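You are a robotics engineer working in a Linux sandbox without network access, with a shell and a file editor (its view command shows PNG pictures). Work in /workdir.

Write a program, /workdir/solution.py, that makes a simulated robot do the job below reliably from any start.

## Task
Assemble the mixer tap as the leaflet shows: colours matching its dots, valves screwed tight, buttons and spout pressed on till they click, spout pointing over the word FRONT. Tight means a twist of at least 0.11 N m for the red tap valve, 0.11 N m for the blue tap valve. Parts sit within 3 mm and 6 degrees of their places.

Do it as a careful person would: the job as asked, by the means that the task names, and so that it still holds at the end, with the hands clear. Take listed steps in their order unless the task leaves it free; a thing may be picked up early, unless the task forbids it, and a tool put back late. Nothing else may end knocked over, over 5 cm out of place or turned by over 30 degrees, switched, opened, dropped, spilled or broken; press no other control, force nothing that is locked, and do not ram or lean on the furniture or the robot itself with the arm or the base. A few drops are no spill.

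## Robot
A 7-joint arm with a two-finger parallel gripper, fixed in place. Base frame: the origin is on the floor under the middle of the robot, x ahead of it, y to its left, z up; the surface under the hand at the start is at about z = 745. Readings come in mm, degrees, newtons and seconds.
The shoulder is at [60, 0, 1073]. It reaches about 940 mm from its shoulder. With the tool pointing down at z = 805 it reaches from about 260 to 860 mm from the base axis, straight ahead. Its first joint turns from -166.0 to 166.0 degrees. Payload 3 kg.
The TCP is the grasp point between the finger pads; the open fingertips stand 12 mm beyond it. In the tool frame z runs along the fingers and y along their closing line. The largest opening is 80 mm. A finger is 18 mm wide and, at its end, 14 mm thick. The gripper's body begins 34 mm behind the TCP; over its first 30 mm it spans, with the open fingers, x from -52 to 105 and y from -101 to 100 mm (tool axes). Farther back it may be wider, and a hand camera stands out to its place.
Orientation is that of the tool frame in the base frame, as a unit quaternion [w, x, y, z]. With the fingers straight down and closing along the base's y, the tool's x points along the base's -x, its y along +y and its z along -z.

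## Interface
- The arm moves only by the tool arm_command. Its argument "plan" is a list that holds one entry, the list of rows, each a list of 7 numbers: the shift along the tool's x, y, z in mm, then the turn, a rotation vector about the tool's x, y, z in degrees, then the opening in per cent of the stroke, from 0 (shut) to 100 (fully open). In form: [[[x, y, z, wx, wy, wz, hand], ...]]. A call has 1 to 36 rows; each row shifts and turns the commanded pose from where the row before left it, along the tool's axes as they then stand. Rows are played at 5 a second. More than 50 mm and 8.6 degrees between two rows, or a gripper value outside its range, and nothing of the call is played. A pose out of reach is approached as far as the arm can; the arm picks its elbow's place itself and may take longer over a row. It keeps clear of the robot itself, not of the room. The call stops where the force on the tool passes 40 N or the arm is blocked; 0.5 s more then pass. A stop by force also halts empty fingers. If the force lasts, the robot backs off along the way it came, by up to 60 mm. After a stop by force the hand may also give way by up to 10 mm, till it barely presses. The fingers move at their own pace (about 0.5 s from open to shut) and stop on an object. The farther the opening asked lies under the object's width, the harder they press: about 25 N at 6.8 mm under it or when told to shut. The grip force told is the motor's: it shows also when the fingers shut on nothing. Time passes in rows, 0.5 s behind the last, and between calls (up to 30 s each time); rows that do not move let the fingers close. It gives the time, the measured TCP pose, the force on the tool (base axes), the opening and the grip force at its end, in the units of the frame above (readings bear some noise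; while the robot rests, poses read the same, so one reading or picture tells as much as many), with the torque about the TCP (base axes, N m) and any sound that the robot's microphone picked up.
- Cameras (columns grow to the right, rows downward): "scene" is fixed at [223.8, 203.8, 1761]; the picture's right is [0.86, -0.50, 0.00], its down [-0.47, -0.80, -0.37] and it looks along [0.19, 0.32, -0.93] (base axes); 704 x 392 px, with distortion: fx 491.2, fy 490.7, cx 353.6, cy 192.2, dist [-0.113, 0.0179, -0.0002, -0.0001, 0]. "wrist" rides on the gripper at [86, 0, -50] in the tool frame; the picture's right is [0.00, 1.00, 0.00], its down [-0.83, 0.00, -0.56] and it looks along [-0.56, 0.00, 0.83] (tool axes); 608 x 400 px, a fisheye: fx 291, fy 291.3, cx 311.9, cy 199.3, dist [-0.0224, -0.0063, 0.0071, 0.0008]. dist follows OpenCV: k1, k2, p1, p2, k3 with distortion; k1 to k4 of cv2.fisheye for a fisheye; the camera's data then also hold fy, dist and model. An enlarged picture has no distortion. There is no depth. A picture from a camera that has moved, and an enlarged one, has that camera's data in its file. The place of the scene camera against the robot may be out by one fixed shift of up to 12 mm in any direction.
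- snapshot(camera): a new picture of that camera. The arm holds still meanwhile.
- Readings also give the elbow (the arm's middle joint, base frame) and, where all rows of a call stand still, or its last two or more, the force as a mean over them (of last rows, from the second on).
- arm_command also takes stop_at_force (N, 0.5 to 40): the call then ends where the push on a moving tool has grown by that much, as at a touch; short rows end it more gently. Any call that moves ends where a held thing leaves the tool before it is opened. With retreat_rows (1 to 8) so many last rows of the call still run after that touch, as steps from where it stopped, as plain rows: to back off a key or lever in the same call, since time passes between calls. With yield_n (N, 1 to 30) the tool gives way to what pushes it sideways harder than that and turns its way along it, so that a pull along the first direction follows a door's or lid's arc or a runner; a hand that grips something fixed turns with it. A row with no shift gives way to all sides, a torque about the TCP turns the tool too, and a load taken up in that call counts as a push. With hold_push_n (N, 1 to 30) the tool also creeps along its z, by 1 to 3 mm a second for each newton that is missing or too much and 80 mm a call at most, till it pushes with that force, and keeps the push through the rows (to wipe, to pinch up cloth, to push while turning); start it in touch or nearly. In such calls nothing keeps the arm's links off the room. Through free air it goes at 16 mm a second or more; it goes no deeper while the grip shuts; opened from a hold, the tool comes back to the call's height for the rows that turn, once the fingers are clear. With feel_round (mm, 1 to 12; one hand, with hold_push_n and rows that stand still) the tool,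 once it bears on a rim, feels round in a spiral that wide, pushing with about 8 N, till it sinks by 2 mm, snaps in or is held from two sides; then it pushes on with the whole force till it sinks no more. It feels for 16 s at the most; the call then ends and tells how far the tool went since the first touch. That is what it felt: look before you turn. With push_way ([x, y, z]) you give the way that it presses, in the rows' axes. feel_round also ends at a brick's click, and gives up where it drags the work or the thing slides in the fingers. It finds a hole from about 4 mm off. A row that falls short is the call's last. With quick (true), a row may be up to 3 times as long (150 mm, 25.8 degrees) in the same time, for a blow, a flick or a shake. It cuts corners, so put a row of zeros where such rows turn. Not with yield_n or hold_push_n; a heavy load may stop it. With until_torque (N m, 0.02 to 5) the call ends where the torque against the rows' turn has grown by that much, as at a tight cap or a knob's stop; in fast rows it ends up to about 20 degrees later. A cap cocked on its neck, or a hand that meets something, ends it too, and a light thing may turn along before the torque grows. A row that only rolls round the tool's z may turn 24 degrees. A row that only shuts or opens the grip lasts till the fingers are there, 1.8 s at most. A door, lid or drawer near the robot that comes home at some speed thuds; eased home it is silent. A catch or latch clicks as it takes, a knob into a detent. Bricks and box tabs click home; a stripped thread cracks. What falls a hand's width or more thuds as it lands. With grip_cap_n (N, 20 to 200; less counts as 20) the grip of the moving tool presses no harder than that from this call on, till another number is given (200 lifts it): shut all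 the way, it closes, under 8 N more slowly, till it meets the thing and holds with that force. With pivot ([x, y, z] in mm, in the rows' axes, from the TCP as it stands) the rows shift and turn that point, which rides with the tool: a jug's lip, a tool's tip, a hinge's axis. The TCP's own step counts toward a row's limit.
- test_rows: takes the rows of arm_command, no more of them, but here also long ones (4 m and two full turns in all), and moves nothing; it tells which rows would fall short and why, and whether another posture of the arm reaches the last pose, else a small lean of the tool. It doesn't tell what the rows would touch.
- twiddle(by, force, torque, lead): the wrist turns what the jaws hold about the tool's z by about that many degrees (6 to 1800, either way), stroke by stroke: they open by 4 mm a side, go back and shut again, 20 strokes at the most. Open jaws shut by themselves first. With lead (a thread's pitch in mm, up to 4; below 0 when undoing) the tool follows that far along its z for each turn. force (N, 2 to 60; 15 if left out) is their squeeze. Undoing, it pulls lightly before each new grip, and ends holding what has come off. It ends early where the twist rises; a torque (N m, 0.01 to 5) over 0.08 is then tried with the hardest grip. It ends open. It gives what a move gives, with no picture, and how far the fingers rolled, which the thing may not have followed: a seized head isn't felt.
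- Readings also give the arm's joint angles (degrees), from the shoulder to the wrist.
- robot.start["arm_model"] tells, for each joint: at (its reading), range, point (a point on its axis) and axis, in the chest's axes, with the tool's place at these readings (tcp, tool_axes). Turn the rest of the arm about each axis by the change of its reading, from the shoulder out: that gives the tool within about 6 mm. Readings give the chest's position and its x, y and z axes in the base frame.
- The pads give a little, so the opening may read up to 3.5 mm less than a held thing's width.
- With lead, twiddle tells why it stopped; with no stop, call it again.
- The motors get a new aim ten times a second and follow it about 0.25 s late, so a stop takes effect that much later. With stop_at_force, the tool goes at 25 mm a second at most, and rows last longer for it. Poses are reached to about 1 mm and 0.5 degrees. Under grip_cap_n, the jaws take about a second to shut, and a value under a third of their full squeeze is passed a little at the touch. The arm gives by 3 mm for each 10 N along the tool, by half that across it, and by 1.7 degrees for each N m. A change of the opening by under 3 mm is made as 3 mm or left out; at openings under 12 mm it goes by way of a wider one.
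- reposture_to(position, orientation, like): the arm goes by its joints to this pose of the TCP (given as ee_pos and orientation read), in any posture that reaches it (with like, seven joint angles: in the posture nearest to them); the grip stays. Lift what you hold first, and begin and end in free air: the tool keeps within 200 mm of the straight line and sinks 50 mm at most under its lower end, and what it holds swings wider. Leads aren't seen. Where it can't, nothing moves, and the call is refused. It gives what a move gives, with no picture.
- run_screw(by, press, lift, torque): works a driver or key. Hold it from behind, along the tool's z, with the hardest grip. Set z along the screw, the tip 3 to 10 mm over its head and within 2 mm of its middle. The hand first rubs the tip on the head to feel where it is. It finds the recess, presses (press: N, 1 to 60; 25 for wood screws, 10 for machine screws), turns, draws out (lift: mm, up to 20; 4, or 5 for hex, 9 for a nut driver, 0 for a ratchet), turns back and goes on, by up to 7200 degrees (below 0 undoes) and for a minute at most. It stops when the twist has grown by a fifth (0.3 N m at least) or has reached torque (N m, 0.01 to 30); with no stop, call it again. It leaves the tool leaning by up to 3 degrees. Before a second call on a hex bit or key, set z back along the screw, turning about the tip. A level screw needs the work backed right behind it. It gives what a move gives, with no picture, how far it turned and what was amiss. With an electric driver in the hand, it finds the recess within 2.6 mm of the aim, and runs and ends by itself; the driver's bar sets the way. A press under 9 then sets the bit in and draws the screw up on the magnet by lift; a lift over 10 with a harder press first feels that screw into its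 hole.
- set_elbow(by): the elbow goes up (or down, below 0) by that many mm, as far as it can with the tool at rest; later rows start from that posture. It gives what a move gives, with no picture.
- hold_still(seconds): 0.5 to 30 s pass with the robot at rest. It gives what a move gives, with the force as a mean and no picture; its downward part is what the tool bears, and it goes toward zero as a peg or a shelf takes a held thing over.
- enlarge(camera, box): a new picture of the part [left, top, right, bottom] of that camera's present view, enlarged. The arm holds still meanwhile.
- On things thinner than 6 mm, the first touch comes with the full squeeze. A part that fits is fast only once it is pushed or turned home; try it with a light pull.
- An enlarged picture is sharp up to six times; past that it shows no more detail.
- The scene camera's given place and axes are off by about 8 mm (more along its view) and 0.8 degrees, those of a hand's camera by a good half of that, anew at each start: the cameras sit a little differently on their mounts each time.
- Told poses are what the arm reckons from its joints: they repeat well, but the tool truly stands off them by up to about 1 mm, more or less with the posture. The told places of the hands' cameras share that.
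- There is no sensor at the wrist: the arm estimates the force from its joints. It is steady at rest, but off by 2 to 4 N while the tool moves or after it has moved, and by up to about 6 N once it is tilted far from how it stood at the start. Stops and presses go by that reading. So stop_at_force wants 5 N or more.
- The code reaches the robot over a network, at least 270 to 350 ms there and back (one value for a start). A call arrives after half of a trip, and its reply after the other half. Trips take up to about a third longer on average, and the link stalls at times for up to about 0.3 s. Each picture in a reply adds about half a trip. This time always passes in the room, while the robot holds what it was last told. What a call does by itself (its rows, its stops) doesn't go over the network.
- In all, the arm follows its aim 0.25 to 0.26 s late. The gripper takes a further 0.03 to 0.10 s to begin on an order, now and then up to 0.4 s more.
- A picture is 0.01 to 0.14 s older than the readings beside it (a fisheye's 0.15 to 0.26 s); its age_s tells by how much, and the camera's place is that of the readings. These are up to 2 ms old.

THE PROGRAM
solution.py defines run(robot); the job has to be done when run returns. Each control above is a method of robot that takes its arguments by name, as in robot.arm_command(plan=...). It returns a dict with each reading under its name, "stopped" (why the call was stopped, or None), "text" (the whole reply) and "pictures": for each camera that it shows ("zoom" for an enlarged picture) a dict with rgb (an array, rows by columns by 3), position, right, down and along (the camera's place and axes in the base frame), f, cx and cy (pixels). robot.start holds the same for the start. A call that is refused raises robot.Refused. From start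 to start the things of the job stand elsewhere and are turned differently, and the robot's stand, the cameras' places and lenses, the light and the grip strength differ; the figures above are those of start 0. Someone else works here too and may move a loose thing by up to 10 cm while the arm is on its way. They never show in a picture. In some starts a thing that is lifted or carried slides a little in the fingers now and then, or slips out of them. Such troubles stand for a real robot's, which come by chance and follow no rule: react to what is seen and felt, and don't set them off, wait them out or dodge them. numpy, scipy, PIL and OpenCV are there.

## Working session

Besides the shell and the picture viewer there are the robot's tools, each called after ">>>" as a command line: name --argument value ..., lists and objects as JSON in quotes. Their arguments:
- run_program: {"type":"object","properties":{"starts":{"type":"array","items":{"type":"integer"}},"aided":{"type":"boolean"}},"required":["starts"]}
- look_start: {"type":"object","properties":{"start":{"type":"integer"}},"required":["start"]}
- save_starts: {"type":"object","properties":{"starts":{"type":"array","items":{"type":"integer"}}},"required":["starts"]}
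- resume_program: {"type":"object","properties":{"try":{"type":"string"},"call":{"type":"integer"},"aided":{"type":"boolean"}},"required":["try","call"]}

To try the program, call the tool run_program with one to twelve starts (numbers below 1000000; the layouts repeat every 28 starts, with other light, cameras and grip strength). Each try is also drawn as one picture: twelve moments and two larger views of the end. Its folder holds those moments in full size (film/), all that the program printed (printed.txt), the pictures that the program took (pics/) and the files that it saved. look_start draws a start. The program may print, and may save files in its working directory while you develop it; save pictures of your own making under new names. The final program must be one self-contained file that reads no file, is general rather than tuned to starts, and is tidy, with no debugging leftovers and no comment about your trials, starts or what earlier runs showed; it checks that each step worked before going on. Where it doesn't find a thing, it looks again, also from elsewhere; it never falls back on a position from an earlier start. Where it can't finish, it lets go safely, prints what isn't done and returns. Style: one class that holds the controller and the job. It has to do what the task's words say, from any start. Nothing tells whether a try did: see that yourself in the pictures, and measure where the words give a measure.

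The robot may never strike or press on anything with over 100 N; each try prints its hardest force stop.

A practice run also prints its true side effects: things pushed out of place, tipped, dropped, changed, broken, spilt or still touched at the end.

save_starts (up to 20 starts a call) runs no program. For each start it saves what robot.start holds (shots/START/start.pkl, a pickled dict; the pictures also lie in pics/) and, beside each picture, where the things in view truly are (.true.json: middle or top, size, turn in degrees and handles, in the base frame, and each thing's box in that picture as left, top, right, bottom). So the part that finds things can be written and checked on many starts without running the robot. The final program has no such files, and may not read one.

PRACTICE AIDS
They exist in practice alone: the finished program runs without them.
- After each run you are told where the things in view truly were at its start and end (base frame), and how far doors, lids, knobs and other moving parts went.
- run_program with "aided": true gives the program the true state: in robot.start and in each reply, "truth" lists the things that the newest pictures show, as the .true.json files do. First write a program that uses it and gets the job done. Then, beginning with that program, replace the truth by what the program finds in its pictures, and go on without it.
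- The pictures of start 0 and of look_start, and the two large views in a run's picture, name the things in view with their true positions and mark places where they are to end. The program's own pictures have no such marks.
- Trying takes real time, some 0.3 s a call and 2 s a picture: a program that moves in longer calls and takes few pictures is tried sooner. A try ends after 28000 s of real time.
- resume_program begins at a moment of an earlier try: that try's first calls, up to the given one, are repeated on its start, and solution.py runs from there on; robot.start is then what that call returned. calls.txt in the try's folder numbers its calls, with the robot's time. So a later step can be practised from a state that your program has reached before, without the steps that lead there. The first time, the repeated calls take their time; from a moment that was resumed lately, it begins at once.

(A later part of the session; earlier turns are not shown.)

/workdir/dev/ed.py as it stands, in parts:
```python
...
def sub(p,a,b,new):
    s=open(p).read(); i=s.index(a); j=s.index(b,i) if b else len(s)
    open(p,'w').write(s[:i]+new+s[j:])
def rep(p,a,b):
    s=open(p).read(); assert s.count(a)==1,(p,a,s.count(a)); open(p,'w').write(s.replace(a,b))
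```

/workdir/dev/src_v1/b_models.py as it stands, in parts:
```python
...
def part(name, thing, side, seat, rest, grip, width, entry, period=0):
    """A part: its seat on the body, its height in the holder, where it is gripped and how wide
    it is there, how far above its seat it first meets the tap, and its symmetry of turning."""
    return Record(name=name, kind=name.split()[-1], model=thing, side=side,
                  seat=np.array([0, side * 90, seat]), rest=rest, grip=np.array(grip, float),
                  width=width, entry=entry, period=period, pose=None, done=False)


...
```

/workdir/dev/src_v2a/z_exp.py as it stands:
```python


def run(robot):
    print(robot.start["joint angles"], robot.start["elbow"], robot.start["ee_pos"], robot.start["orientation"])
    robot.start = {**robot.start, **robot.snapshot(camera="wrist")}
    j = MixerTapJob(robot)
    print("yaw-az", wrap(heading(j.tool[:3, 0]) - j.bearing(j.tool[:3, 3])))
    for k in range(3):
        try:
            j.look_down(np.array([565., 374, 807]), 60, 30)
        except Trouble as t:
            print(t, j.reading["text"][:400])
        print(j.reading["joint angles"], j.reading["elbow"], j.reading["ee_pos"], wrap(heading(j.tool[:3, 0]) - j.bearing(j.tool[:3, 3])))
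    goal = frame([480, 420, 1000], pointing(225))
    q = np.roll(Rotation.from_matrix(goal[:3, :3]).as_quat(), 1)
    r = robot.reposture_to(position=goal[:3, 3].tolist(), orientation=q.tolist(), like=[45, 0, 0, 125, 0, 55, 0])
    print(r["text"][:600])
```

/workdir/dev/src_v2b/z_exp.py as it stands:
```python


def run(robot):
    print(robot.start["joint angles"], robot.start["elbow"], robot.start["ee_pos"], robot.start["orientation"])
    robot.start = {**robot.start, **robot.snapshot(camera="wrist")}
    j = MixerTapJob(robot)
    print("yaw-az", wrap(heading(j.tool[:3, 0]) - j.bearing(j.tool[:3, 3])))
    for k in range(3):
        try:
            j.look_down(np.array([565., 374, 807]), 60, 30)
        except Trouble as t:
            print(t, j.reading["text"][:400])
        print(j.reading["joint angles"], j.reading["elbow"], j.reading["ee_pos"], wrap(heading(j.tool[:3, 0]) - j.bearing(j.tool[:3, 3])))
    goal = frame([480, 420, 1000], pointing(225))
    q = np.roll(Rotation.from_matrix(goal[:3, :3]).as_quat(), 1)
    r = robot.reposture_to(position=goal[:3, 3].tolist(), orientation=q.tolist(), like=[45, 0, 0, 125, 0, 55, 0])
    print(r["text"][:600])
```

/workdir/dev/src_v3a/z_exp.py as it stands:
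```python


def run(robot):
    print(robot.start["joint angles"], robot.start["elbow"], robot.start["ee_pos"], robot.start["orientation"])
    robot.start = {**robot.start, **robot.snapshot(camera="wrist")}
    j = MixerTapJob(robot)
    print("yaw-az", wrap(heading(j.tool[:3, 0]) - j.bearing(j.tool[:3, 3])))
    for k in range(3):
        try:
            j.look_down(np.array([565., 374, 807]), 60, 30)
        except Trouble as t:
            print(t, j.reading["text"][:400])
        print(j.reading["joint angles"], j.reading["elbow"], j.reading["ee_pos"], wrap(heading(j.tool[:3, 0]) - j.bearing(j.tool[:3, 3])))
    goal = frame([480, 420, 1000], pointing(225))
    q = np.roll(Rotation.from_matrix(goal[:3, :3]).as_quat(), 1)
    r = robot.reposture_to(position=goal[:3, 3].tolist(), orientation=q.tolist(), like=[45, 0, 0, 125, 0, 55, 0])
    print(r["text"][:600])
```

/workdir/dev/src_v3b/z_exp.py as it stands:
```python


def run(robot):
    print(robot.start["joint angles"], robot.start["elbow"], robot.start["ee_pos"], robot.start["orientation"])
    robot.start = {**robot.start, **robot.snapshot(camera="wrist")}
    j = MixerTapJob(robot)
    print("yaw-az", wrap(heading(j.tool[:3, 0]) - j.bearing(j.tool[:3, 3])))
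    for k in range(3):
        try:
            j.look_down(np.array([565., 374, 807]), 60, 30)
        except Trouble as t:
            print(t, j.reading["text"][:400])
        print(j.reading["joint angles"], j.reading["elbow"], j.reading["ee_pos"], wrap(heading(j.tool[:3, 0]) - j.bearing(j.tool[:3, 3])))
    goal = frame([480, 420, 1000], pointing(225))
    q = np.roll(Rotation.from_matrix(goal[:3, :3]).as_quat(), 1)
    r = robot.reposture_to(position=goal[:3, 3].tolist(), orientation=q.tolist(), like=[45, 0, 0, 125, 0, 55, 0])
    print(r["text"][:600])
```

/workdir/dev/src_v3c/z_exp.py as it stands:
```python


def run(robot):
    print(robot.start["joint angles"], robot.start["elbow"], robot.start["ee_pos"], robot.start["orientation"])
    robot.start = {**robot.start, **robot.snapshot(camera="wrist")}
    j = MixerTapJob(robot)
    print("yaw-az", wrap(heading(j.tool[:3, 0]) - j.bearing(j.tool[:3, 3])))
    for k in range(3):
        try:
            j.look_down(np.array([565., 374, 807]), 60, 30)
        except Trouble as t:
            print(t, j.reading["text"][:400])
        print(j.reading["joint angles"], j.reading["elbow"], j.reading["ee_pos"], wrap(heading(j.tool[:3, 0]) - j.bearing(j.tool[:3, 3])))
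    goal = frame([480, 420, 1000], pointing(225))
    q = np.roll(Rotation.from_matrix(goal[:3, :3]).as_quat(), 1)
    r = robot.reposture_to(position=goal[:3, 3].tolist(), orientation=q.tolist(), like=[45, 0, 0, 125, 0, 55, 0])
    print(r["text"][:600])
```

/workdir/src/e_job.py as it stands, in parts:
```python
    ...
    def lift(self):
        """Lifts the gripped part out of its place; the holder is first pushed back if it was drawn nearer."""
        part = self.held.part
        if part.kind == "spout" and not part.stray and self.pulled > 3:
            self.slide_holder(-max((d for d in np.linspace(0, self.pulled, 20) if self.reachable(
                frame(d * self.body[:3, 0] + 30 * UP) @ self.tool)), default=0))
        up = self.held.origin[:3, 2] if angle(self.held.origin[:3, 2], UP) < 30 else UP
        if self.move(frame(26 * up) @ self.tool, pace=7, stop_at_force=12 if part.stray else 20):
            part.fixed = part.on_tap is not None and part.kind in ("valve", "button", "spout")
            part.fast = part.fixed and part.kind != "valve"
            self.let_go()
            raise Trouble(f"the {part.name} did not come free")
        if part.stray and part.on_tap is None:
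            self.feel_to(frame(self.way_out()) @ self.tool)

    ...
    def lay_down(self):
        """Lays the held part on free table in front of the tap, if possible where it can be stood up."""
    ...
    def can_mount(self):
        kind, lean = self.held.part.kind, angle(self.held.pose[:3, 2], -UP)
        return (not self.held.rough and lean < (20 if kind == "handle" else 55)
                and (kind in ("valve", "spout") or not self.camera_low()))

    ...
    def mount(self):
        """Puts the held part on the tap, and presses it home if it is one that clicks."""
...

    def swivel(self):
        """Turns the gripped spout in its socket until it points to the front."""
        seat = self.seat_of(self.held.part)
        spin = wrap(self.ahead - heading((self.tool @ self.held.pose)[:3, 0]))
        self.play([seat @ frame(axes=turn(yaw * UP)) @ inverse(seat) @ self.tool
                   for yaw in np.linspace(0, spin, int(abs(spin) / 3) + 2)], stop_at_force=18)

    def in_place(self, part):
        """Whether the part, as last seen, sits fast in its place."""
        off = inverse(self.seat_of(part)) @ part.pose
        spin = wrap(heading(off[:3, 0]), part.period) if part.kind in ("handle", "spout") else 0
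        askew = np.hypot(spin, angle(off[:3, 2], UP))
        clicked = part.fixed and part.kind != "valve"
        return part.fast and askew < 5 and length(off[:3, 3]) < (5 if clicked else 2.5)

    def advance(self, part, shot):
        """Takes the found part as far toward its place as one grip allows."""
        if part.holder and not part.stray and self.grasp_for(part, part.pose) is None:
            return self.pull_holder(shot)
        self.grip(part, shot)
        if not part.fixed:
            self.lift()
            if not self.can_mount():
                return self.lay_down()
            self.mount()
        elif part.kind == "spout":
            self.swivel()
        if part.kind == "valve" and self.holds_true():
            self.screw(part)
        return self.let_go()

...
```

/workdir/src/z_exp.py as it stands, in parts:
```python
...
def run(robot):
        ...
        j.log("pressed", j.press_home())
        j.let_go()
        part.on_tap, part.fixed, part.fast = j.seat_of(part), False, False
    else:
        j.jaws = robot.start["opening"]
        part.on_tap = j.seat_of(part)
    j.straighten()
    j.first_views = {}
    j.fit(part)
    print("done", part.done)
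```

```bash
cd /workdir; sed -E 's/(-?[0-9]{3})\.[0-9]+/\1/g; s/, /,/g' runs/032_start113/log.txt | grep -v "aside\|boards\| body" | cut -c1-170
```

```text
       .. 1159 arm_command [450,324,890] [-3.4,0.5,-3.6] [86.6,31.1,-24.5,128,105,-30.7,-38.4]
       .. 1161 arm_command [529,403,921] [-3.2,0.0,-3.7] [80.9,44.4,-32.1,92.2,146,-33.2,-88.0]
       .. 1163 arm_command [529,403,897] [-1.4,1.1,-2.2] [81.3,47.1,-32.1,92.6,145,-31.3,-85.1]
1163 held [26.84,0.56,39.63] was [26.68,0.6,40.09] [-0.6,-0.04,1.08] 0.5 v001
       .. 1165 arm_command [529,402,890] [-1.2,-0.1,-2.2] [81.5,47.9,-32.2,92.8,145,-30.8,-84.1]
       .. 1168 arm_command [529,402,883] [-2.2,0.7,0.3] [81.6,48.6,-32.2,92.8,145,-30.2,-83.4]
       .. 1171 arm_command [528,402,867] [-2.8,1.1,4.5] [82.1,50.7,-32.4,92.8,144,-28.9,-81.0]
1171 lower 4.3 [-2.8,1.1,4.5]
1172 lower 4.3 [-2.8,1.2,4.7]
       .. 1189 arm_command [531,404,866] [-9.0,-7.4,6.0] [78.7,50.1,-27.4,92.3,137,-31.1,-76.7]
1189 felt None ['the tool went since the first touch: [2.4,1.9,-1.1]','chest position: [-0.5,-0.5,1073]','chest axes: [[1.0,0.0,0.0003],[0.0,1.0,0.0003],[-0.0003,-0.0003,
1189 lower 3.33 [-9.0,-7.4,6.0]
       .. 1192 arm_command [531,404,866] [-6.9,-5.6,10.6] [79.6,50.0,-28.3,93.2,137,-30.0,-75.9]
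1192 press 3.16 [-6.9,-5.6,10.6] False
       .. 1193 arm_command [531,404,865] [-6.6,-6.1,13.3] [79.7,50.1,-28.3,93.3,137,-29.9,-75.7]
1193 press 2.68 [-6.6,-6.1,13.3] False
       !! 1194 arm_command heard: snap [530,403,865] [-10.9,-8.7,17.0] 21.3 [80.1,50.2,-28.7,93.6,137,-29.6,-75.1]
       .. 1194 arm_command [530,403,865] [-10.9,-8.7,17.0] [80.1,50.2,-28.7,93.6,137,-29.6,-75.1]
1194 press 2.4 [-10.9,-8.7,17.0] True
       .. 1195 arm_command [530,403,865] [-8.1,-8.2,6.0] [79.5,49.8,-28.1,93.5,137,-29.8,-75.6]
1195 pressed True
       .. 1197 arm_command [530,403,865] [-2.5,0.4,-2.4] [80.0,49.7,-28.6,94.1,136,-29.3,-74.8]
       .. 1198 arm_command [494,409,901] [-0.8,-0.6,-0.9] [83.8,42.9,-28.2,99.3,135,-32.4,-74.4]
       !! 1200 arm_command out of reach,approached as far as the arm can: row 4 (row 4: joint 5,6 at its end (1 is at the shoulder); short by 23.0 mm and 1 [494,408,964] 
       .. 1200 arm_command [494,408,964] [-1.1,0.7,-2.5] [95.5,42.5,-49.0,96.0,164,-32.7,-103]
1200 test would fall short: row 1,2 (row 1: joint 5,6 at its end (1 is at the shoulder); short by 14.0 mm and 1.0 degr
1200 test every row is in reach
       .. 1203 arm_command [494,408,1014] [-1.6,1.9,-2.2] [94.3,30.2,-44.3,101,151,-29.8,-90.8]
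1203 test would fall short: row 2 (row 2: joint 5,6 at its end (1 is at the shoulder); short by 9.0 mm and 0.0 degrees;
1203 test every row is in reach
       .. 1205 arm_command [494,408,1064] [-1.5,-0.9,1.0] [95.6,20.5,-44.5,105,146,-27.3,-84.5]
1205 test every row is in reach
       .. 1208 arm_command [494,408,1115] [-1.5,0.2,0.3] [98.7,19.2,-51.0,98.7,157,-32.8,-97.9]
       .. 1213 reposture_to [434,315,1087] [-0.5,-0.6,0.7] [40.8,-10.6,-0.6,128,-0.2,62.5,0.3]
       .. 1215 arm_command [434,315,1087] [-0.5,-0.6,0.6] [40.8,-10.5,-0.6,128,-0.2,62.5,0.2]
1215 stock [0.18,-0.54,0.0] -0.18 0.33 v002
       .. 1234 arm_command [499,364,976] [-0.9,-0.9,1.5] [38.1,10.0,1.5,120,-0.1,49.6,-172]
       .. 1235 arm_command [499,364,977] [-1.6,-2.1,-0.2] [38.1,10.1,1.5,120,0.0,49.7,-172]
       .. 1238 arm_command [498,364,977] [-0.4,-1.5,-0.5] [41.9,9.9,-2.3,120,0.9,49.4,-102]
1238 target [0.14,-0.1,0.0] 0.46 v003
1238 seat [-0.2,-0.16,-1.09] [-0.08,0.03,-0.58] 0.21 v004 v005
1238 seat [-0.12,0.01,-2.25] [-0.06,-0.07,42.5] 0.56 v006 v007
1238 test every row is in reach
       .. 1253 arm_command [535,347,964] [-0.6,1.7,2.0] [46.3,14.2,-10.5,116,3.7,49.2,-53.9]
       .. 1255 arm_command [535,347,964] [-0.5,1.7,2.0] [46.3,14.2,-10.5,116,3.7,49.2,-54.0]
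1255 near [0.49,-0.6,-1.33] 0.61 v008
1255 both [537,401,813] 87.33 [0.0,0.0,1.0] 0.53
1255 test every row is in reach
       .. 1259 arm_command [534,348,917] [-0.1,-1.9,1.6] [45.6,18.5,-9.5,118,4.7,43.3,-54.6]
       .. 1261 arm_command [534,348,917] [0.6,-1.5,0.9] [45.6,18.5,-9.6,118,4.7,43.3,-54.6]
1261 width 21.3 lean 0.0 yaw -137 
       .. 1262 arm_command [534,348,917] [-1.1,-1.9,0.3] [45.4,18.5,-9.4,118,4.7,43.3,-54.6]
       .. 1263 arm_command [534,348,917] [-1.3,-1.0,0.3] [45.4,18.5,-9.4,118,4.7,43.3,-54.6]
       .. 1265 arm_command [534,348,972] [-1.1,-0.5,0.0] [45.3,13.3,-9.4,116,3.1,50.2,-53.5]
1265 TROUBLE the spout did not come free
       .. 1269 arm_command [534,348,974] [-1.8,0.1,-0.3] [30.8,13.3,5.8,116,-1.8,50.9,-173]
       .. 1273 arm_command [534,348,973] [-1.0,-0.4,-1.4] [38.7,13.3,-2.5,116,0.8,50.8,-105]
1273 target [-0.17,-0.1,0.0] 0.3 v009
1273 seat [0.15,0.07,-2.19] [-0.01,-0.0,42.39] 0.57 v010 v011
1273 test every row is in reach
       .. 1282 arm_command [534,348,964] [-0.2,1.3,2.4] [45.7,14.1,-9.9,116,3.3,49.4,-53.0]
       .. 1283 arm_command [534,348,964] [-0.3,1.4,2.4] [45.7,14.1,-9.8,116,3.3,49.5,-53.1]
1283 near [-0.25,0.12,-0.68] 0.63 v012
1283 both [537,401,813] 87.3 [-0.0,0.0,1.0] 0.57
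1283 test every row is in reach
       .. 1288 arm_command [534,348,916] [-1.9,-3.5,1.6] [44.9,18.6,-8.9,118,4.3,43.5,-53.8]
       .. 1289 arm_command [534,348,916] [-2.0,-3.5,1.6] [44.9,18.6,-8.9,118,4.3,43.5,-53.8]
1289 width 21.0 lean 0.0 yaw -137 
       .. 1291 arm_command [529,347,916] [-4.5,-1.9,0.2] [46.0,17.9,-9.7,119,3.8,42.8,-45.6]
       .. 1292 arm_command [530,346,916] [-0.2,0.8,0.9] [46.0,17.9,-9.8,119,4.3,42.3,-44.6]
       .. 1294 arm_command [530,347,971] [0.7,-1.0,0.2] [45.9,12.6,-9.8,117,2.7,49.3,-43.5]
       .. 1299 arm_command [535,347,974] [-1.1,-0.5,0.5] [32.8,13.0,3.4,116,-0.7,50.3,-181]
       .. 1302 arm_command [535,348,975] [-1.2,-1.4,0.6] [37.9,13.0,-1.8,116,0.6,50.2,-112]
1302 target [-3.36,-3.45,0.0] 0.12 v013
1302 seat [-4.65,0.17,-2.51] [-0.01,0.01,39.82] 0.6 v014 v015
1302 test every row is in reach
       .. 1312 arm_command [529,344,965] [0.7,-1.1,0.2] [46.2,13.1,-10.3,118,3.2,48.5,-49.0]
       .. 1313 arm_command [529,345,964] [-0.3,-0.5,-0.1] [46.2,13.1,-10.2,118,3.2,48.6,-49.1]
1313 near [0.22,0.13,-0.15] 0.62 v016
1313 both [533,398,813] 84.74 [0.0,0.0,1.0] 0.57
1313 test every row is in reach
       .. 1318 arm_command [528,345,916] [0.4,-1.2,0.0] [45.5,17.6,-9.3,120,4.3,42.5,-49.7]
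       .. 1319 arm_command [528,345,916] [1.5,-0.7,1.2] [45.4,17.6,-9.2,120,4.2,42.5,-50.2]
1319 width 21.3 lean 0.0 yaw -140 
       .. 1321 arm_command [522,344,916] [2.6,-1.0,0.0] [46.7,16.8,-10.1,121,4.2,42.2,-40.3]
       .. 1323 arm_command [522,344,916] [0.5,0.9,-0.8] [46.8,16.8,-10.3,121,4.3,42.2,-38.9]
       .. 1324 arm_command [521,344,972] [0.3,0.3,0.0] [46.7,11.5,-10.3,119,2.6,49.2,-37.7]
       .. 1329 arm_command [529,344,974] [0.1,-0.2,1.9] [31.4,11.9,5.0,118,-1.5,49.6,-171]
       .. 1332 arm_command [529,344,975] [0.6,0.6,0.4] [39.8,12.0,-3.6,117,0.7,50.0,-102]
1332 target [-0.75,-0.95,0.0] 0.14 v017
1332 seat [-10.15,0.89,-1.68] [0.13,-0.12,36.84] 0.56 v018 v019
1332 test every row is in reach
       .. 1342 arm_command [521,341,965] [-0.2,-0.9,-1.0] [43.8,11.7,-7.6,120,1.8,48.3,-45.1]
       .. 1343 arm_command [521,341,965] [-0.3,-1.0,-0.9] [43.8,11.7,-7.5,120,1.8,48.3,-45.2]
1343 near [-0.0,0.21,-0.32] 0.61 v020
1343 both [529,394,814] 81.82 [0.0,0.0,1.0] 0.57
1343 test every row is in reach
       .. 1348 arm_command [522,342,917] [-1.1,-1.6,1.6] [46.2,16.5,-9.8,121,3.9,42.3,-46.5]
       .. 1349 arm_command [521,342,917] [-1.2,-0.7,1.5] [46.1,16.5,-9.7,121,3.8,42.2,-47.0]
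1349 width 21.3 lean 0.0 yaw -143 
       .. 1351 arm_command [517,342,916] [-3.7,-1.1,0.4] [46.9,16.0,-10.2,122,3.6,41.8,-40.6]
       .. 1353 arm_command [518,342,917] [0.1,0.7,0.7] [47.0,16.0,-10.4,122,3.6,41.8,-39.2]
       .. 1354 arm_command [518,341,971] [-0.6,-0.8,-1.3] [47.0,10.8,-10.4,120,2.0,48.8,-38.1]
       .. 1359 arm_command [522,341,975] [-1.4,0.5,0.5] [32.6,10.9,4.0,119,-1.1,49.8,-171]
       .. 1362 arm_command [523,341,976] [-1.3,-1.3,-0.7] [40.4,10.9,-4.2,119,1.2,49.9,-102]
1362 target [-1.0,-1.28,0.0] 0.13 v021
1362 seat [-13.29,1.12,-2.07] [0.01,-0.19,35.25] 0.59 v022 v023
1362 test every row is in reach
       .. 1372 arm_command [518,339,965] [0.3,-3.1,1.8] [44.3,11.2,-7.9,120,1.9,48.3,-43.1]
       .. 1373 arm_command [518,339,965] [0.4,-3.0,1.8] [44.3,11.2,-7.9,120,1.9,48.3,-43.2]
1373 near [0.08,0.13,0.11] 0.61 v024
1373 both [527,393,814] 80.16 [0.0,0.0,1.0] 0.57
1373 test every row is in reach
       .. 1378 arm_command [517,340,917] [-0.1,-0.9,1.8] [46.6,15.9,-10.1,122,3.9,42.1,-44.5]
       .. 1379 arm_command [517,340,916] [0.0,-0.4,1.3] [46.5,15.9,-10.0,122,3.9,42.1,-45.1]
1379 width 21.3 lean 0.0 yaw -144 
       .. 1381 arm_command [515,340,916] [-0.8,-1.3,0.7] [46.9,15.6,-10.2,123,3.4,41.4,-41.8]
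       .. 1382 arm_command [515,340,916] [0.7,0.5,0.9] [47.0,15.6,-10.3,123,3.5,41.5,-40.5]
       .. 1384 arm_command [515,340,972] [-1.2,-1.1,0.6] [46.9,10.2,-10.3,121,1.8,48.6,-39.3]
       .. 1389 arm_command [518,339,976] [-0.1,-2.5,0.1] [31.7,10.2,4.9,120,-1.2,49.6,-184]
       .. 1392 arm_command [518,339,975] [0.3,-0.8,-0.8] [39.7,10.2,-3.3,120,1.0,49.6,-116]
1392 target [-1.19,-1.7,0.0] 0.07 v025
1392 seat [-15.37,1.33,-2.19] [0.09,-0.07,34.25] 0.56 v026 v027
1392 test every row is in reach
       .. 1402 arm_command [516,338,965] [-0.2,-1.0,1.5] [44.1,10.8,-7.7,121,2.0,48.2,-42.5]
       .. 1403 arm_command [516,338,965] [-0.2,-1.1,1.5] [44.1,10.8,-7.7,121,2.0,48.2,-42.6]
1403 near [0.19,0.18,-0.15] 0.61 v028
1403 both [525,391,813] 79.21 [0.0,0.0,1.0] 0.55
1403 test every row is in reach
       .. 1408 arm_command [514,339,916] [-1.2,-2.8,1.9] [46.7,15.5,-10.1,123,4.1,41.8,-43.9]
       .. 1410 arm_command [514,339,916] [-0.1,-2.4,0.5] [46.6,15.5,-10.0,123,4.1,41.8,-44.4]
1410 width 21.3 lean 0.0 yaw -145 
       .. 1412 arm_command [511,339,916] [-3.0,-2.9,1.4] [47.2,15.1,-10.3,123,3.6,41.3,-39.4]
       .. 1413 arm_command [512,339,916] [-0.1,-0.7,1.7] [47.3,15.2,-10.5,123,3.7,41.3,-38.0]
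       .. 1414 arm_command [511,339,971] [-0.4,-0.2,-1.1] [47.3,9.7,-10.5,121,1.9,48.4,-36.8]
       .. 1419 arm_command [516,338,975] [-0.1,0.1,0.0] [32.4,9.7,4.3,121,-1.3,48.9,-183]
       .. 1423 arm_command [516,338,975] [-0.5,-1.0,0.4] [40.3,9.7,-3.9,121,0.7,48.9,-115]
1423 target [-2.06,-1.96,0.0] 0.08 v029
1423 seat [-18.94,2.25,-3.13] [-0.1,0.11,32.65] 0.58 v030 v031
1423 seat [-18.93,2.25,-3.12] [-0.1,0.1,32.66] 0.58 v032 v033
       .. 1440 arm_command [435,316,1088] [-0.4,-1.2,0.0] [40.0,-10.6,0.2,128,-0.1,62.1,1.8]
1440 stock [-14.53,-12.78,0.0] -10.14 0.31 v034
1440 changes 0 [[65.15,[554,367]],[45.33,[508,420]],[48.82,[626,460]],[47.2,[641,332]],[41.09,[535,286]],[22.91,[684,362]],[16.24,[516,506]],[13.38,[448,437]]]
       .. 1460 arm_command [467,367,979] [-2.0,-1.4,1.4] [48.2,0.6,-7.9,143,-17.2,7.9,-158]
1460 around [554,367,750] 4 [2] v035
       .. 1493 arm_command [548,252,966] [-2.4,0.4,1.5] [38.2,2.7,-8.0,143,24.6,6.7,-208]
1493 stray [522,391,814] [-0.0,-0.02,1.0] 0.59 True v036
1493 test every row is in reach
       .. 1503 arm_command [511,335,978] [-0.9,-0.5,0.5] [45.7,8.8,-9.2,122,1.8,48.9,-40.3]
       .. 1504 arm_command [511,336,964] [-1.5,0.1,0.4] [45.5,10.0,-9.0,122,2.1,47.0,-40.6]
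1504 near [0.62,-1.06,-0.7] 0.61 v037
1504 both [521,390,813] 77.6 [0.01,-0.0,1.0] 0.57
1504 test every row is in reach
       .. 1509 arm_command [511,337,917] [0.2,-1.6,1.6] [44.9,14.7,-8.2,124,3.1,41.0,-41.6]
       .. 1510 arm_command [510,337,917] [0.1,-1.2,0.9] [44.9,14.6,-8.1,124,3.1,41.0,-42.0]
1510 width 21.3 lean 0.0 yaw -137 
       .. 1513 arm_command [503,338,917] [-3.7,-1.1,0.1] [49.3,14.0,-12.0,125,4.1,40.6,-31.6]
       .. 1515 arm_command [503,338,917] [0.0,-1.0,0.0] [49.2,14.0,-11.9,125,4.1,40.6,-31.7]
       .. 1516 arm_command [504,337,971] [0.4,-1.0,-1.2] [49.4,8.5,-12.3,123,1.6,47.4,-28.5]
       .. 1521 arm_command [512,335,974] [-1.5,-2.6,-0.3] [35.1,8.8,1.5,122,-0.4,48.0,-175]
       .. 1525 arm_command [512,335,974] [-2.4,-2.0,-0.1] [43.2,9.0,-6.8,122,1.4,48.5,-106]
1525 target [-0.96,0.24,0.0] 0.15 v038
1525 seat [-1.33,2.5,-1.25] [-0.51,-0.95,38.86] 0.34 v039 v040
1525 test every row is in reach
       .. 1534 arm_command [505,336,965] [1.1,-0.7,1.2] [47.0,9.3,-10.1,123,1.9,47.1,-36.3]
       .. 1535 arm_command [505,336,965] [1.2,-0.7,1.4] [47.0,9.3,-10.0,123,1.9,47.1,-36.4]
1535 near [-2.93,-3.22,-1.22] 0.56 v041
1535 both [517,386,813] 74.21 [0.0,0.0,1.0] 0.53
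1535 test every row is in reach
       .. 1540 arm_command [502,336,917] [-2.1,-1.6,0.6] [46.4,13.6,-9.2,125,2.9,40.7,-37.5]
       .. 1541 arm_command [502,336,917] [-1.9,-2.3,0.5] [46.3,13.6,-9.1,125,2.9,40.7,-38.0]
1541 width 21.3 lean 0.0 yaw -140 
       .. 1543 arm_command [499,336,917] [-0.5,-2.9,-0.3] [46.9,13.3,-9.4,126,2.9,40.5,-31.9]
       .. 1544 arm_command [500,336,918] [0.0,-2.2,-0.2] [46.9,13.3,-9.5,126,2.9,40.6,-31.0]
       .. 1546 arm_command [499,336,972] [0.9,0.9,-0.7] [46.8,7.7,-9.5,124,1.3,47.8,-29.9]
       .. 1551 arm_command [503,337,974] [1.1,0.5,-0.2] [34.1,8.1,3.2,123,-0.7,48.2,-174]
       .. 1554 arm_command [503,337,974] [-1.5,-1.6,0.6] [37.4,8.2,0.0,123,-0.3,48.6,-104]
1554 target [-1.49,-0.18,0.0] 0.07 v042
1554 seat [-3.8,1.9,-2.47] [-1.27,-1.28,37.48] 0.35 v043 v044
1554 test every row is in reach
       .. 1564 arm_command [499,336,962] [0.2,0.0,1.2] [45.9,8.8,-8.6,124,1.4,46.7,-34.5]
       .. 1565 arm_command [499,336,962] [0.3,0.1,1.3] [45.9,8.8,-8.6,124,1.4,46.7,-34.6]
1565 near [-3.7,-2.62,0.46] 0.55 v045
1565 both [514,385,814] 72.77 [0.0,0.0,1.0] 0.52
1565 test every row is in reach
       .. 1569 arm_command [498,334,917] [-1.4,-0.8,2.6] [45.2,13.0,-7.9,126,2.4,40.5,-35.9]
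       .. 1571 arm_command [498,334,917] [0.5,-0.8,2.5] [45.2,13.0,-7.9,126,2.3,40.5,-36.3]
1571 width 21.3 lean 0.0 yaw -141 
       .. 1573 arm_command [493,334,917] [-2.3,-0.6,1.0] [45.8,12.6,-8.2,127,2.4,40.2,-29.0]
       .. 1574 arm_command [495,334,917] [1.2,0.3,-0.9] [45.9,12.7,-8.3,127,2.5,40.3,-28.1]
       .. 1576 arm_command [494,334,972] [-1.6,0.8,-0.7] [45.7,7.1,-8.2,125,1.1,47.6,-27.1]
       .. 1580 arm_command [500,336,974] [-1.4,-0.6,0.9] [34.4,7.6,3.1,124,-0.6,47.7,-164]
       .. 1584 arm_command [500,336,974] [-0.6,-0.3,0.3] [37.4,7.7,0.0,124,-0.4,48.1,-94.7]
1584 target [-1.96,-0.44,0.0] 0.08 v046
1584 seat [-7.33,2.27,-2.45] [-1.49,-1.08,35.65] 0.33 v047 v048
1584 test every row is in reach
       .. 1594 arm_command [495,336,963] [-0.6,-1.2,0.0] [18.7,8.5,19.4,125,-4.2,46.3,-208]
       .. 1595 arm_command [495,336,963] [-1.3,-0.7,-1.2] [18.7,8.5,19.3,125,-4.0,46.3,-208]
1595 near [-2.76,-1.65,0.73] 0.46 v049
1595 TROUBLE the spout is not where it was seen
       .. 1599 arm_command [495,335,973] [-0.2,-1.7,-2.3] [21.5,7.4,16.5,124,-3.3,48.0,-160]
       .. 1602 arm_command [495,335,973] [-0.6,-1.0,0.6] [25.1,7.3,12.8,124,-2.4,47.8,-91.3]
1602 target [-2.16,-0.73,0.0] 0.1 v050
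1602 seat [-12.52,1.73,-2.2] [-0.1,-0.09,36.03] 0.56 v051 v052
1602 test every row is in reach
       .. 1611 arm_command [495,332,964] [0.7,0.3,-0.1] [28.3,7.8,9.3,125,-2.1,46.4,-30.8]
       .. 1612 arm_command [495,332,964] [0.7,0.4,-0.2] [28.2,7.8,9.3,125,-2.1,46.5,-30.9]
1612 near [-0.25,0.31,0.04] 0.56 v053
1612 both [511,383,813] 70.79 [0.0,0.0,1.0] 0.55
1612 test every row is in reach
       .. 1617 arm_command [493,332,916] [0.6,-1.0,0.8] [28.4,12.3,9.2,127,-3.4,40.1,-29.8]
       .. 1618 arm_command [493,332,917] [1.0,-1.6,0.7] [28.4,12.3,9.2,127,-3.4,40.1,-30.1]
1618 width 21.3 lean 0.0 yaw -143 
       .. 1620 arm_command [489,333,917] [-4.2,-3.3,0.5] [29.0,12.0,9.0,128,-3.2,39.7,-25.0]
       .. 1622 arm_command [490,333,917] [-0.9,-1.5,0.7] [29.1,12.1,8.8,128,-3.2,39.8,-23.6]
       .. 1623 arm_command [490,333,972] [-1.5,0.4,-0.2] [28.6,6.3,9.3,126,-1.7,47.2,-24.6]
       .. 1628 arm_command [494,332,974] [1.0,-1.5,-1.7] [18.7,6.9,18.9,125,-2.9,47.8,-171]
       .. 1632 arm_command [494,332,974] [-1.0,-0.1,0.2] [22.3,6.8,15.3,125,-2.4,47.8,-102]
1632 target [-2.94,-0.57,0.0] 0.08 v054
1632 seat [-15.98,2.84,-2.33] [0.0,-0.03,34.29] 0.59 v055 v056
1632 test every row is in reach
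       .. 1641 arm_command [489,331,964] [0.6,-0.5,1.6] [26.3,7.0,11.5,126,-2.1,46.1,-28.3]
       .. 1642 arm_command [489,331,964] [-0.4,-0.5,0.3] [26.3,7.0,11.5,126,-2.1,46.1,-28.3]
1642 near [0.46,0.43,0.65] 0.58 v057
1642 both [508,382,813] 69.05 [0.0,0.0,1.0] 0.55
1642 test every row is in reach
       .. 1647 arm_command [489,332,916] [-1.8,-1.3,1.0] [26.5,12.0,11.2,128,-3.8,39.7,-27.1]
       .. 1649 arm_command [488,332,916] [-2.0,-0.9,0.8] [26.5,11.9,11.3,128,-3.9,39.8,-27.6]
1649 width 21.3 lean 0.0 yaw -145 
       .. 1651 arm_command [485,333,916] [-6.5,-1.4,1.8] [27.1,11.8,11.0,128,-3.6,39.9,-22.7]
       .. 1652 arm_command [485,333,916] [-0.5,0.0,-0.7] [27.1,11.7,11.1,128,-3.6,39.9,-22.7]
       .. 1654 arm_command [487,334,972] [-0.5,-0.2,-0.8] [26.6,6.3,11.5,126,-1.8,47.5,-22.6]
       .. 1658 arm_command [490,331,975] [-0.3,-0.1,1.0] [17.8,6.3,20.1,126,-3.2,47.6,-164]
       .. 1662 arm_command [490,331,975] [-1.8,0.5,-0.9] [21.1,6.2,16.6,126,-2.5,47.5,-95.3]
1662 target [-3.26,-0.56,0.0] 0.07 v058
1662 seat [-18.78,3.39,-2.46] [-0.08,0.08,32.78] 0.6 v059 v060
1662 test every row is in reach
       .. 1671 arm_command [486,330,965] [1.1,-2.6,0.5] [24.6,6.5,13.3,127,-2.2,46.3,-26.7]
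       .. 1672 arm_command [486,330,965] [0.1,-1.9,0.8] [24.6,6.5,13.3,127,-2.2,46.3,-26.7]
1672 near [0.13,0.42,0.36] 0.56 v061
1672 both [505,381,813] 67.48 [0.0,0.0,1.0] 0.56
1672 test every row is in reach
       .. 1677 arm_command [484,332,916] [1.1,-1.8,0.7] [25.0,11.6,13.0,129,-4.2,39.5,-25.0]
       .. 1679 arm_command [484,332,916] [0.8,0.1,1.2] [25.0,11.6,13.1,129,-4.3,39.5,-25.5]
1679 width 21.3 lean 0.0 yaw -147 
       .. 1681 arm_command [482,333,915] [-2.6,0.0,1.4] [25.6,11.4,12.7,129,-4.5,39.3,-20.5]
       .. 1682 arm_command [483,333,916] [-0.3,-3.0,0.2] [25.7,11.5,12.6,129,-4.5,39.3,-19.5]
       .. 1683 arm_command [482,332,970] [-1.1,-1.4,0.9] [25.1,5.7,13.3,127,-2.3,46.7,-21.1]
       .. 1688 arm_command [485,330,974] [-1.0,-1.1,-0.2] [17.0,5.8,21.1,127,-3.1,47.7,-164]
       .. 1692 arm_command [485,330,975] [0.5,-1.2,-0.4] [20.2,5.8,17.8,126,-2.4,47.9,-95.1]
1692 target [-4.01,-0.71,0.0] 0.07 v062
1692 seat [-21.51,4.02,-2.37] [-0.05,-0.07,31.41] 0.6 v063 v064
1692 test every row is in reach
       .. 1702 arm_command [481,329,964] [-0.7,-1.7,1.0] [13.8,6.3,24.4,128,-3.5,46.0,-204]
       .. 1703 arm_command [481,329,965] [-0.1,-1.3,1.3] [13.8,6.2,24.4,128,-3.5,45.9,-204]
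1703 near [-0.39,-0.15,-0.75] 0.51 v065
1703 both [502,380,813] 66.14 [0.0,0.0,1.0] 0.53
1703 test every row is in reach
       .. 1709 arm_command [481,331,916] [-2.3,0.9,2.1] [14.5,11.8,23.7,129,-7.3,39.5,-201]
       .. 1710 arm_command [481,331,916] [-1.7,-0.5,2.6] [14.4,11.8,23.7,129,-7.3,39.5,-202]
1710 width 21.3 lean 0.0 yaw 31.43 
       .. 1712 arm_command [479,332,916] [-3.6,-0.3,1.3] [14.9,11.7,23.6,130,-7.7,39.4,-198]
       .. 1713 arm_command [480,332,916] [-1.9,1.9,1.2] [15.0,11.7,23.4,129,-7.7,39.4,-197]
       .. 1714 arm_command [479,332,972] [-0.1,-1.4,-2.7] [13.9,5.4,24.7,128,-3.4,46.8,-200]
       .. 1716 arm_command [481,329,974] [-2.5,-1.1,1.0] [15.0,5.2,23.2,127,-2.9,47.1,-171]
       .. 1720 arm_command [481,330,974] [-1.2,-1.1,2.7] [18.2,5.3,20.1,127,-2.7,47.5,-101]
1720 target [-4.52,-0.65,0.0] 0.09 v066
1720 seat [-23.29,4.63,-2.26] [0.01,0.01,30.52] 0.59 v067 v068
1720 test every row is in reach
       .. 1730 arm_command [479,329,964] [0.1,-1.5,1.6] [12.6,6.1,25.8,128,-3.7,46.0,-203]
       .. 1731 arm_command [479,329,964] [0.0,-1.5,1.5] [12.6,6.1,25.8,128,-3.7,46.1,-203]
1731 near [-0.15,-0.0,-0.83] 0.51 v069
1731 both [500,379,813] 65.2 [0.0,-0.0,1.0] 0.51
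1731 test every row is in reach
       .. 1736 arm_command [478,331,917] [-0.2,-0.8,2.7] [13.3,11.5,25.0,130,-7.6,39.8,-200]
       .. 1737 arm_command [478,331,917] [0.5,-0.6,1.5] [13.2,11.5,25.1,130,-7.6,39.8,-200]
1737 width 21.3 lean 0.0 yaw 30.49 
       .. 1739 arm_command [474,332,917] [-2.1,-0.6,0.8] [14.0,11.2,24.8,130,-7.9,39.8,-195]
       .. 1741 arm_command [476,332,917] [-0.5,-1.9,1.7] [14.1,11.4,24.5,130,-7.9,39.9,-193]
       .. 1742 arm_command [475,332,972] [1.4,-1.8,-0.7] [13.0,5.1,25.9,128,-3.5,47.2,-196]
       .. 1744 arm_command [480,329,975] [0.4,0.4,0.4] [13.8,5.0,24.5,128,-2.9,47.4,-171]
       .. 1748 arm_command [479,329,975] [-0.2,0.2,1.4] [16.9,4.9,21.4,128,-2.4,47.4,-101]
1748 target [-5.45,-0.4,0.0] 0.08 v070
1748 seat [-26.55,5.96,-2.11] [0.05,0.01,28.76] 0.6 v071 v072
1748 test every row is in reach
       .. 1758 arm_command [474,330,965] [0.6,-1.3,1.3] [12.0,5.5,26.7,129,-3.5,45.8,-200]
       .. 1759 arm_command [474,330,965] [0.7,-1.3,1.4] [12.0,5.5,26.7,129,-3.5,45.8,-200]
1759 near [-0.08,0.01,-1.18] 0.51 v073
1759 both [497,378,813] 63.47 [0.0,0.0,1.0] 0.53
1759 test every row is in reach
       .. 1765 arm_command [473,330,916] [0.9,-1.4,1.1] [12.7,11.0,25.8,131,-7.6,39.2,-197]
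       .. 1766 arm_command [473,330,916] [0.7,-1.8,1.2] [12.6,11.0,25.9,131,-7.6,39.2,-198]
1766 width 21.3 lean 0.0 yaw 28.76 
       .. 1768 arm_command [470,332,916] [-2.8,-3.6,2.3] [13.3,10.8,25.6,131,-8.0,39.2,-193]
       .. 1769 arm_command [471,331,916] [-1.7,-0.3,-0.7] [13.4,10.9,25.4,131,-8.0,39.3,-192]
       .. 1770 arm_command [471,331,971] [-1.0,-1.1,-0.9] [12.3,4.6,26.8,129,-3.4,46.6,-195]
```

```bash
cd /workdir; cat > /tmp/e.py <<'EOF'
exec(open('/workdir/dev/ed.py').read())
sub(J,'    def swivel(self):','    def in_place(self, part):','')
rep(J,'''        if not part.fixed:
            self.lift()
            if not self.can_mount():
                return self.lay_down()
            self.mount()
        elif part.kind == "spout":
            self.swivel()
''','''        if not part.fixed or part.kind == "spout":
            self.lift()
            if not self.can_mount():
                return self.lay_down()
            self.mount()
''')
rep(J,'stop_at_force=12 if part.stray else 20):','stop_at_force=30 if part.fixed else 12 if part.stray else 20):')
rep(J,'''did not come free")
''','''did not come free")
        part.fixed = part.fast = False
''')
EOF
python3 /tmp/e.py; sed -i 's/^    j.fit(part)$/    calls = iter(range(3))\n    advance = j.advance\n    j.advance = lambda *a: (next(calls), advance(*a))\n    j.fit(part)/' src/z_exp.py; ./mk.sh z_exp; python3 dev/lint.py
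```

```text
unknown self. set()
unused methods set()
unused attrs set()
undefined set()
unused top set()
long lines [1567, 1571, 1583, 1584, 1586, 1604, 1605, 1606, 1608, 1611]
```

>>> resume_program --try "030_start113" --call 351

```text
start 113: the program crashed; ended at 1381 s after 86 calls; force stops 0; side effects: none; picture: runs/033_start113/film.png
truly, at the start (base frame, mm): tap shroud middle [294.0, 686.0, 784.0], turned -38.0 degrees; cross handle middle [782.0, 150.0, 781.0], turned -41.0 degrees; tap shroud middle [232.0, 736.0, 784.0], turned -38.0 degrees; cross handle middle [845.0, 222.0, 781.0], turned -41.0 degrees; red tap valve middle [254.0, 635.0, 788.0], turned -38.0 degrees; red index button middle [269.0, 783.0, 778.0], turned -38.0 degrees; blue tap valve middle [191.0, 685.0, 788.0], turned -38.0 degrees; blue index button middle [332.0, 733.0, 778.0], turned -38.0 degrees; tap spout middle [749.0, 257.0, 819.0], turned -41.0 degrees
truly, at the end (base frame, mm): tap shroud middle [600.0, 338.0, 820.0], turned -55.0 degrees; cross handle middle [474.0, 466.0, 842.0], turned 44.0 degrees; tap shroud middle [474.0, 466.0, 820.0], turned -61.0 degrees; cross handle middle [599.0, 338.0, 842.0], turned 157.0 degrees; red index button middle [473.0, 466.0, 858.0], turned -61.0 degrees; blue index button middle [599.0, 337.0, 858.0], turned -50.0 degrees; tap spout middle [575.0, 184.0, 759.0], turned 134.0 degrees; spout holder middle [781.0, 227.0, 781.0], turned -46.0 degrees; tap body middle [536.0, 402.0, 780.0], turned -46.0 degrees
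Trying again: the spout did not come free.
Trying again: the spout did not come free.
Trying again: the spout slipped out of the fingers.
Traceback (most recent call last):
  File "solution.py", line 1626, in run
    j.fit(part)
    ~~~~~^^^^^^
  File "solution.py", line 1527, in fit
    self.advance(part, shot)
    ~~~~~~~~~~~~^^^^^^^^^^^^
  File "solution.py", line 1625, in <lambda>
    j.advance = lambda *a: (next(calls), advance(*a))
                            ~~~~^^^^^^^
StopIteration
```

```bash
cd /workdir; sed -E 's/(-?[0-9]{3})\.[0-9]+/\1/g; s/, /,/g' runs/033_start113/log.txt | grep -v "aside\|boards\| body\|test" | tail -n +22 | cut -c1-150 | head -70
```

```text
       .. 1180 arm_command [529,402,861] [0.6,2.0,0.4] [82.7,51.5,-32.9,93.3,143,-27.9,-79.3]
1180 pressed True
       .. 1181 arm_command [528,401,860] [-1.3,1.6,-0.1] [82.4,51.6,-32.5,93.2,143,-28.3,-79.7]
       .. 1182 arm_command [490,406,900] [-2.5,1.1,-2.0] [87.7,44.6,-33.5,99.0,142,-31.5,-78.2]
       !! 1184 arm_command out of reach,approached as far as the arm can: row 3 (row 3: joint 5,6 at its end (1 is at the shoulder); short by 9.0 mm a
       .. 1184 arm_command [489,405,957] [-1.3,-1.4,-1.6] [95.9,43.2,-48.5,96.7,162,-33.0,-99.8]
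       .. 1186 arm_command [490,404,1007] [-0.8,-0.4,-1.3] [95.1,30.7,-44.7,102,151,-29.8,-89.1]
       .. 1189 arm_command [490,405,1057] [-2.4,0.1,0.2] [96.5,20.8,-45.1,106,146,-27.3,-82.7]
       .. 1192 arm_command [491,404,1107] [1.1,-0.6,-1.0] [99.4,19.2,-51.1,100,156,-32.6,-95.6]
       .. 1196 reposture_to [434,315,1088] [-0.4,1.1,-0.4] [40.4,-10.7,-0.4,128,0.0,62.5,-0.2]
       .. 1199 arm_command [434,316,1087] [-0.4,-1.2,0.3] [40.4,-10.4,-0.2,127,-0.2,62.7,0.4]
1199 stock [1.3,-0.8,0.0] -0.98 0.36 v002
       .. 1217 arm_command [499,363,976] [-1.3,-0.4,1.3] [37.6,10.2,2.1,120,-0.2,49.8,-172]
       .. 1218 arm_command [499,363,976] [-1.2,-0.3,1.2] [37.6,10.1,2.0,120,-0.2,49.8,-171]
       .. 1222 arm_command [498,363,976] [0.5,0.1,1.3] [41.5,10.1,-1.9,120,0.3,49.9,-102]
1222 target [-0.05,-0.01,0.0] 0.44 v003
1222 seat [-0.19,-0.46,-0.72] [-0.2,0.09,-0.39] 0.22 v004 v005
1222 seat [0.04,0.05,-2.11] [0.08,-0.11,39.35] 0.54 v006 v007
       .. 1238 arm_command [532,348,963] [-1.2,0.0,-1.1] [46.5,13.9,-10.6,117,3.4,49.2,-49.9]
       .. 1239 arm_command [532,347,963] [-2.2,-1.0,-1.3] [46.5,13.9,-10.5,117,3.4,49.2,-50.1]
1239 near [0.14,0.23,-0.33] 0.62 v008
1239 both [537,401,812] 84.24 [0.0,0.01,1.0] 0.55
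       .. 1243 arm_command [531,348,916] [0.6,-0.6,1.0] [45.8,18.3,-9.6,118,4.4,43.2,-50.7]
       .. 1245 arm_command [531,348,916] [0.7,-0.5,1.4] [45.8,18.3,-9.6,118,4.4,43.2,-50.7]
1245 width 21.3 lean 0.0 yaw -140 
       .. 1246 arm_command [531,348,916] [-0.2,-0.3,1.1] [45.6,18.3,-9.4,118,4.4,43.3,-50.7]
       .. 1247 arm_command [531,348,916] [-0.4,0.3,1.0] [45.6,18.3,-9.4,118,4.4,43.3,-50.7]
       .. 1249 arm_command [531,348,971] [-1.5,0.2,-2.0] [45.5,13.1,-9.4,117,2.8,50.1,-49.7]
1249 TROUBLE the spout did not come free
       .. 1253 arm_command [531,348,974] [0.2,-2.8,1.3] [30.7,12.8,6.0,116,-1.8,50.4,-173]
       .. 1257 arm_command [531,348,974] [0.3,-0.9,1.2] [38.9,12.7,-2.6,116,0.9,50.3,-105]
1257 target [0.05,0.05,0.0] 0.3 v009
1257 seat [0.09,0.16,-2.67] [-0.03,0.15,39.38] 0.56 v010 v011
       .. 1266 arm_command [531,349,964] [-1.0,-2.0,2.5] [43.2,13.8,-6.9,117,2.3,49.4,-49.4]
       .. 1267 arm_command [531,349,964] [-0.9,-2.0,2.5] [43.2,13.8,-6.9,117,2.3,49.4,-49.5]
1267 near [0.11,0.01,-0.12] 0.63 v012
1267 both [537,402,813] 84.2 [0.0,0.0,1.0] 0.56
       .. 1272 arm_command [531,349,917] [0.6,-0.4,2.2] [45.5,18.3,-9.3,118,4.3,43.5,-50.9]
       .. 1273 arm_command [531,348,917] [0.5,-0.7,2.4] [45.5,18.3,-9.3,118,4.3,43.5,-50.9]
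1273 width 21.3 lean 0.0 yaw -140 
       !! 1275 arm_command heard: pop [530,347,917] [-1.1,1.0,-2.4] 21.3 [45.2,18.1,-9.0,118,4.1,43.5,-50.8]
       .. 1275 arm_command [530,347,917] [-1.1,1.0,-2.4] [45.2,18.1,-9.0,118,4.1,43.5,-50.8]
       .. 1277 arm_command [532,348,917] [-1.7,-1.0,1.0] [45.3,18.3,-9.0,118,4.0,43.6,-50.7]
       .. 1278 arm_command [531,348,973] [-0.4,0.3,-0.7] [45.1,13.1,-9.0,116,2.6,50.5,-49.7]
1278 TROUBLE the spout did not come free
       .. 1282 arm_command [532,349,975] [0.8,0.5,0.9] [32.8,12.8,3.8,116,-1.3,50.1,-181]
       .. 1286 arm_command [533,349,974] [0.3,-0.7,-0.5] [37.8,13.0,-1.3,116,0.3,50.3,-112]
1286 target [0.6,-0.19,0.0] 0.25 v013
1286 seat [-1.27,-0.12,-0.98] [1.25,-2.44,38.75] 0.58 v014 v015
       .. 1296 arm_command [532,343,963] [-0.2,-0.3,1.2] [45.5,13.4,-9.8,118,3.0,48.5,-49.5]
       .. 1297 arm_command [532,343,963] [-0.4,-0.5,1.3] [45.5,13.4,-9.8,118,3.0,48.5,-49.5]
1297 near [0.83,0.41,0.23] 0.59 v016
1297 both [536,401,815] 83.5 [0.0,-0.05,1.0] 0.55
       .. 1302 arm_command [530,342,916] [-1.1,-1.5,1.1] [44.8,17.6,-8.9,120,4.0,42.5,-50.1]
       .. 1303 arm_command [530,342,916] [-1.1,-1.5,1.5] [44.8,17.6,-8.9,120,4.0,42.5,-50.1]
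1303 width 21.3 lean 0.0 yaw -141 
       .. 1306 arm_command [530,341,941] [-1.6,-1.0,-3.6] [44.7,14.8,-9.0,119,3.2,45.6,-49.7]
       !! 1309 arm_command stopped in row 16: the held thing left the tool; the commanded pose is now the measured one [500,364,960] [0.2,-2.3,0.0] 0.
       .. 1309 arm_command [500,364,960] [0.2,-2.3,0.0] [50.3,12.9,-10.8,118,1.9,51.1,-6.5]
1309 TROUBLE the spout slipped out of the fingers
       .. 1311 arm_command [500,364,961] [0.3,-2.3,-0.5] [50.3,12.9,-10.8,118,1.9,51.1,-6.7]
       .. 1312 arm_command [501,367,1015] [-1.6,-1.0,-1.0] [50.1,9.0,-10.5,115,0.9,58.4,-5.9]
       .. 1317 arm_command [499,364,982] [-1.8,-0.4,0.8] [35.1,9.7,4.7,120,-1.2,50.2,-169]
       .. 1321 arm_command [499,364,982] [1.5,-1.7,-1.2] [43.1,9.7,-3.5,120,0.8,50.3,-101]
1321 target [0.41,-0.03,0.0] 0.37 v017
1321 seat [1.81,-0.16,-2.48] [0.06,-0.02,-6.01] 0.14 v018 v019
1321 seat [1.42,0.13,3.47] [2.81,0.21,-132] 0.19 v020 v021
       .. 1338 arm_command [435,316,1087] [1.6,0.2,-1.1] [41.4,-10.5,-1.1,128,-0.5,62.4,0.6]
1338 stock [-1.34,-2.2,0.0] -0.81 0.43 v022
1338 changes 0 [[37.64,[578,264]],[25.99,[567,423]],[39.13,[667,192]],[29.98,[659,472]],[24.24,[655,352]],[21.55,[618,465]],[19.72,[640,318]],[10.79,[
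```

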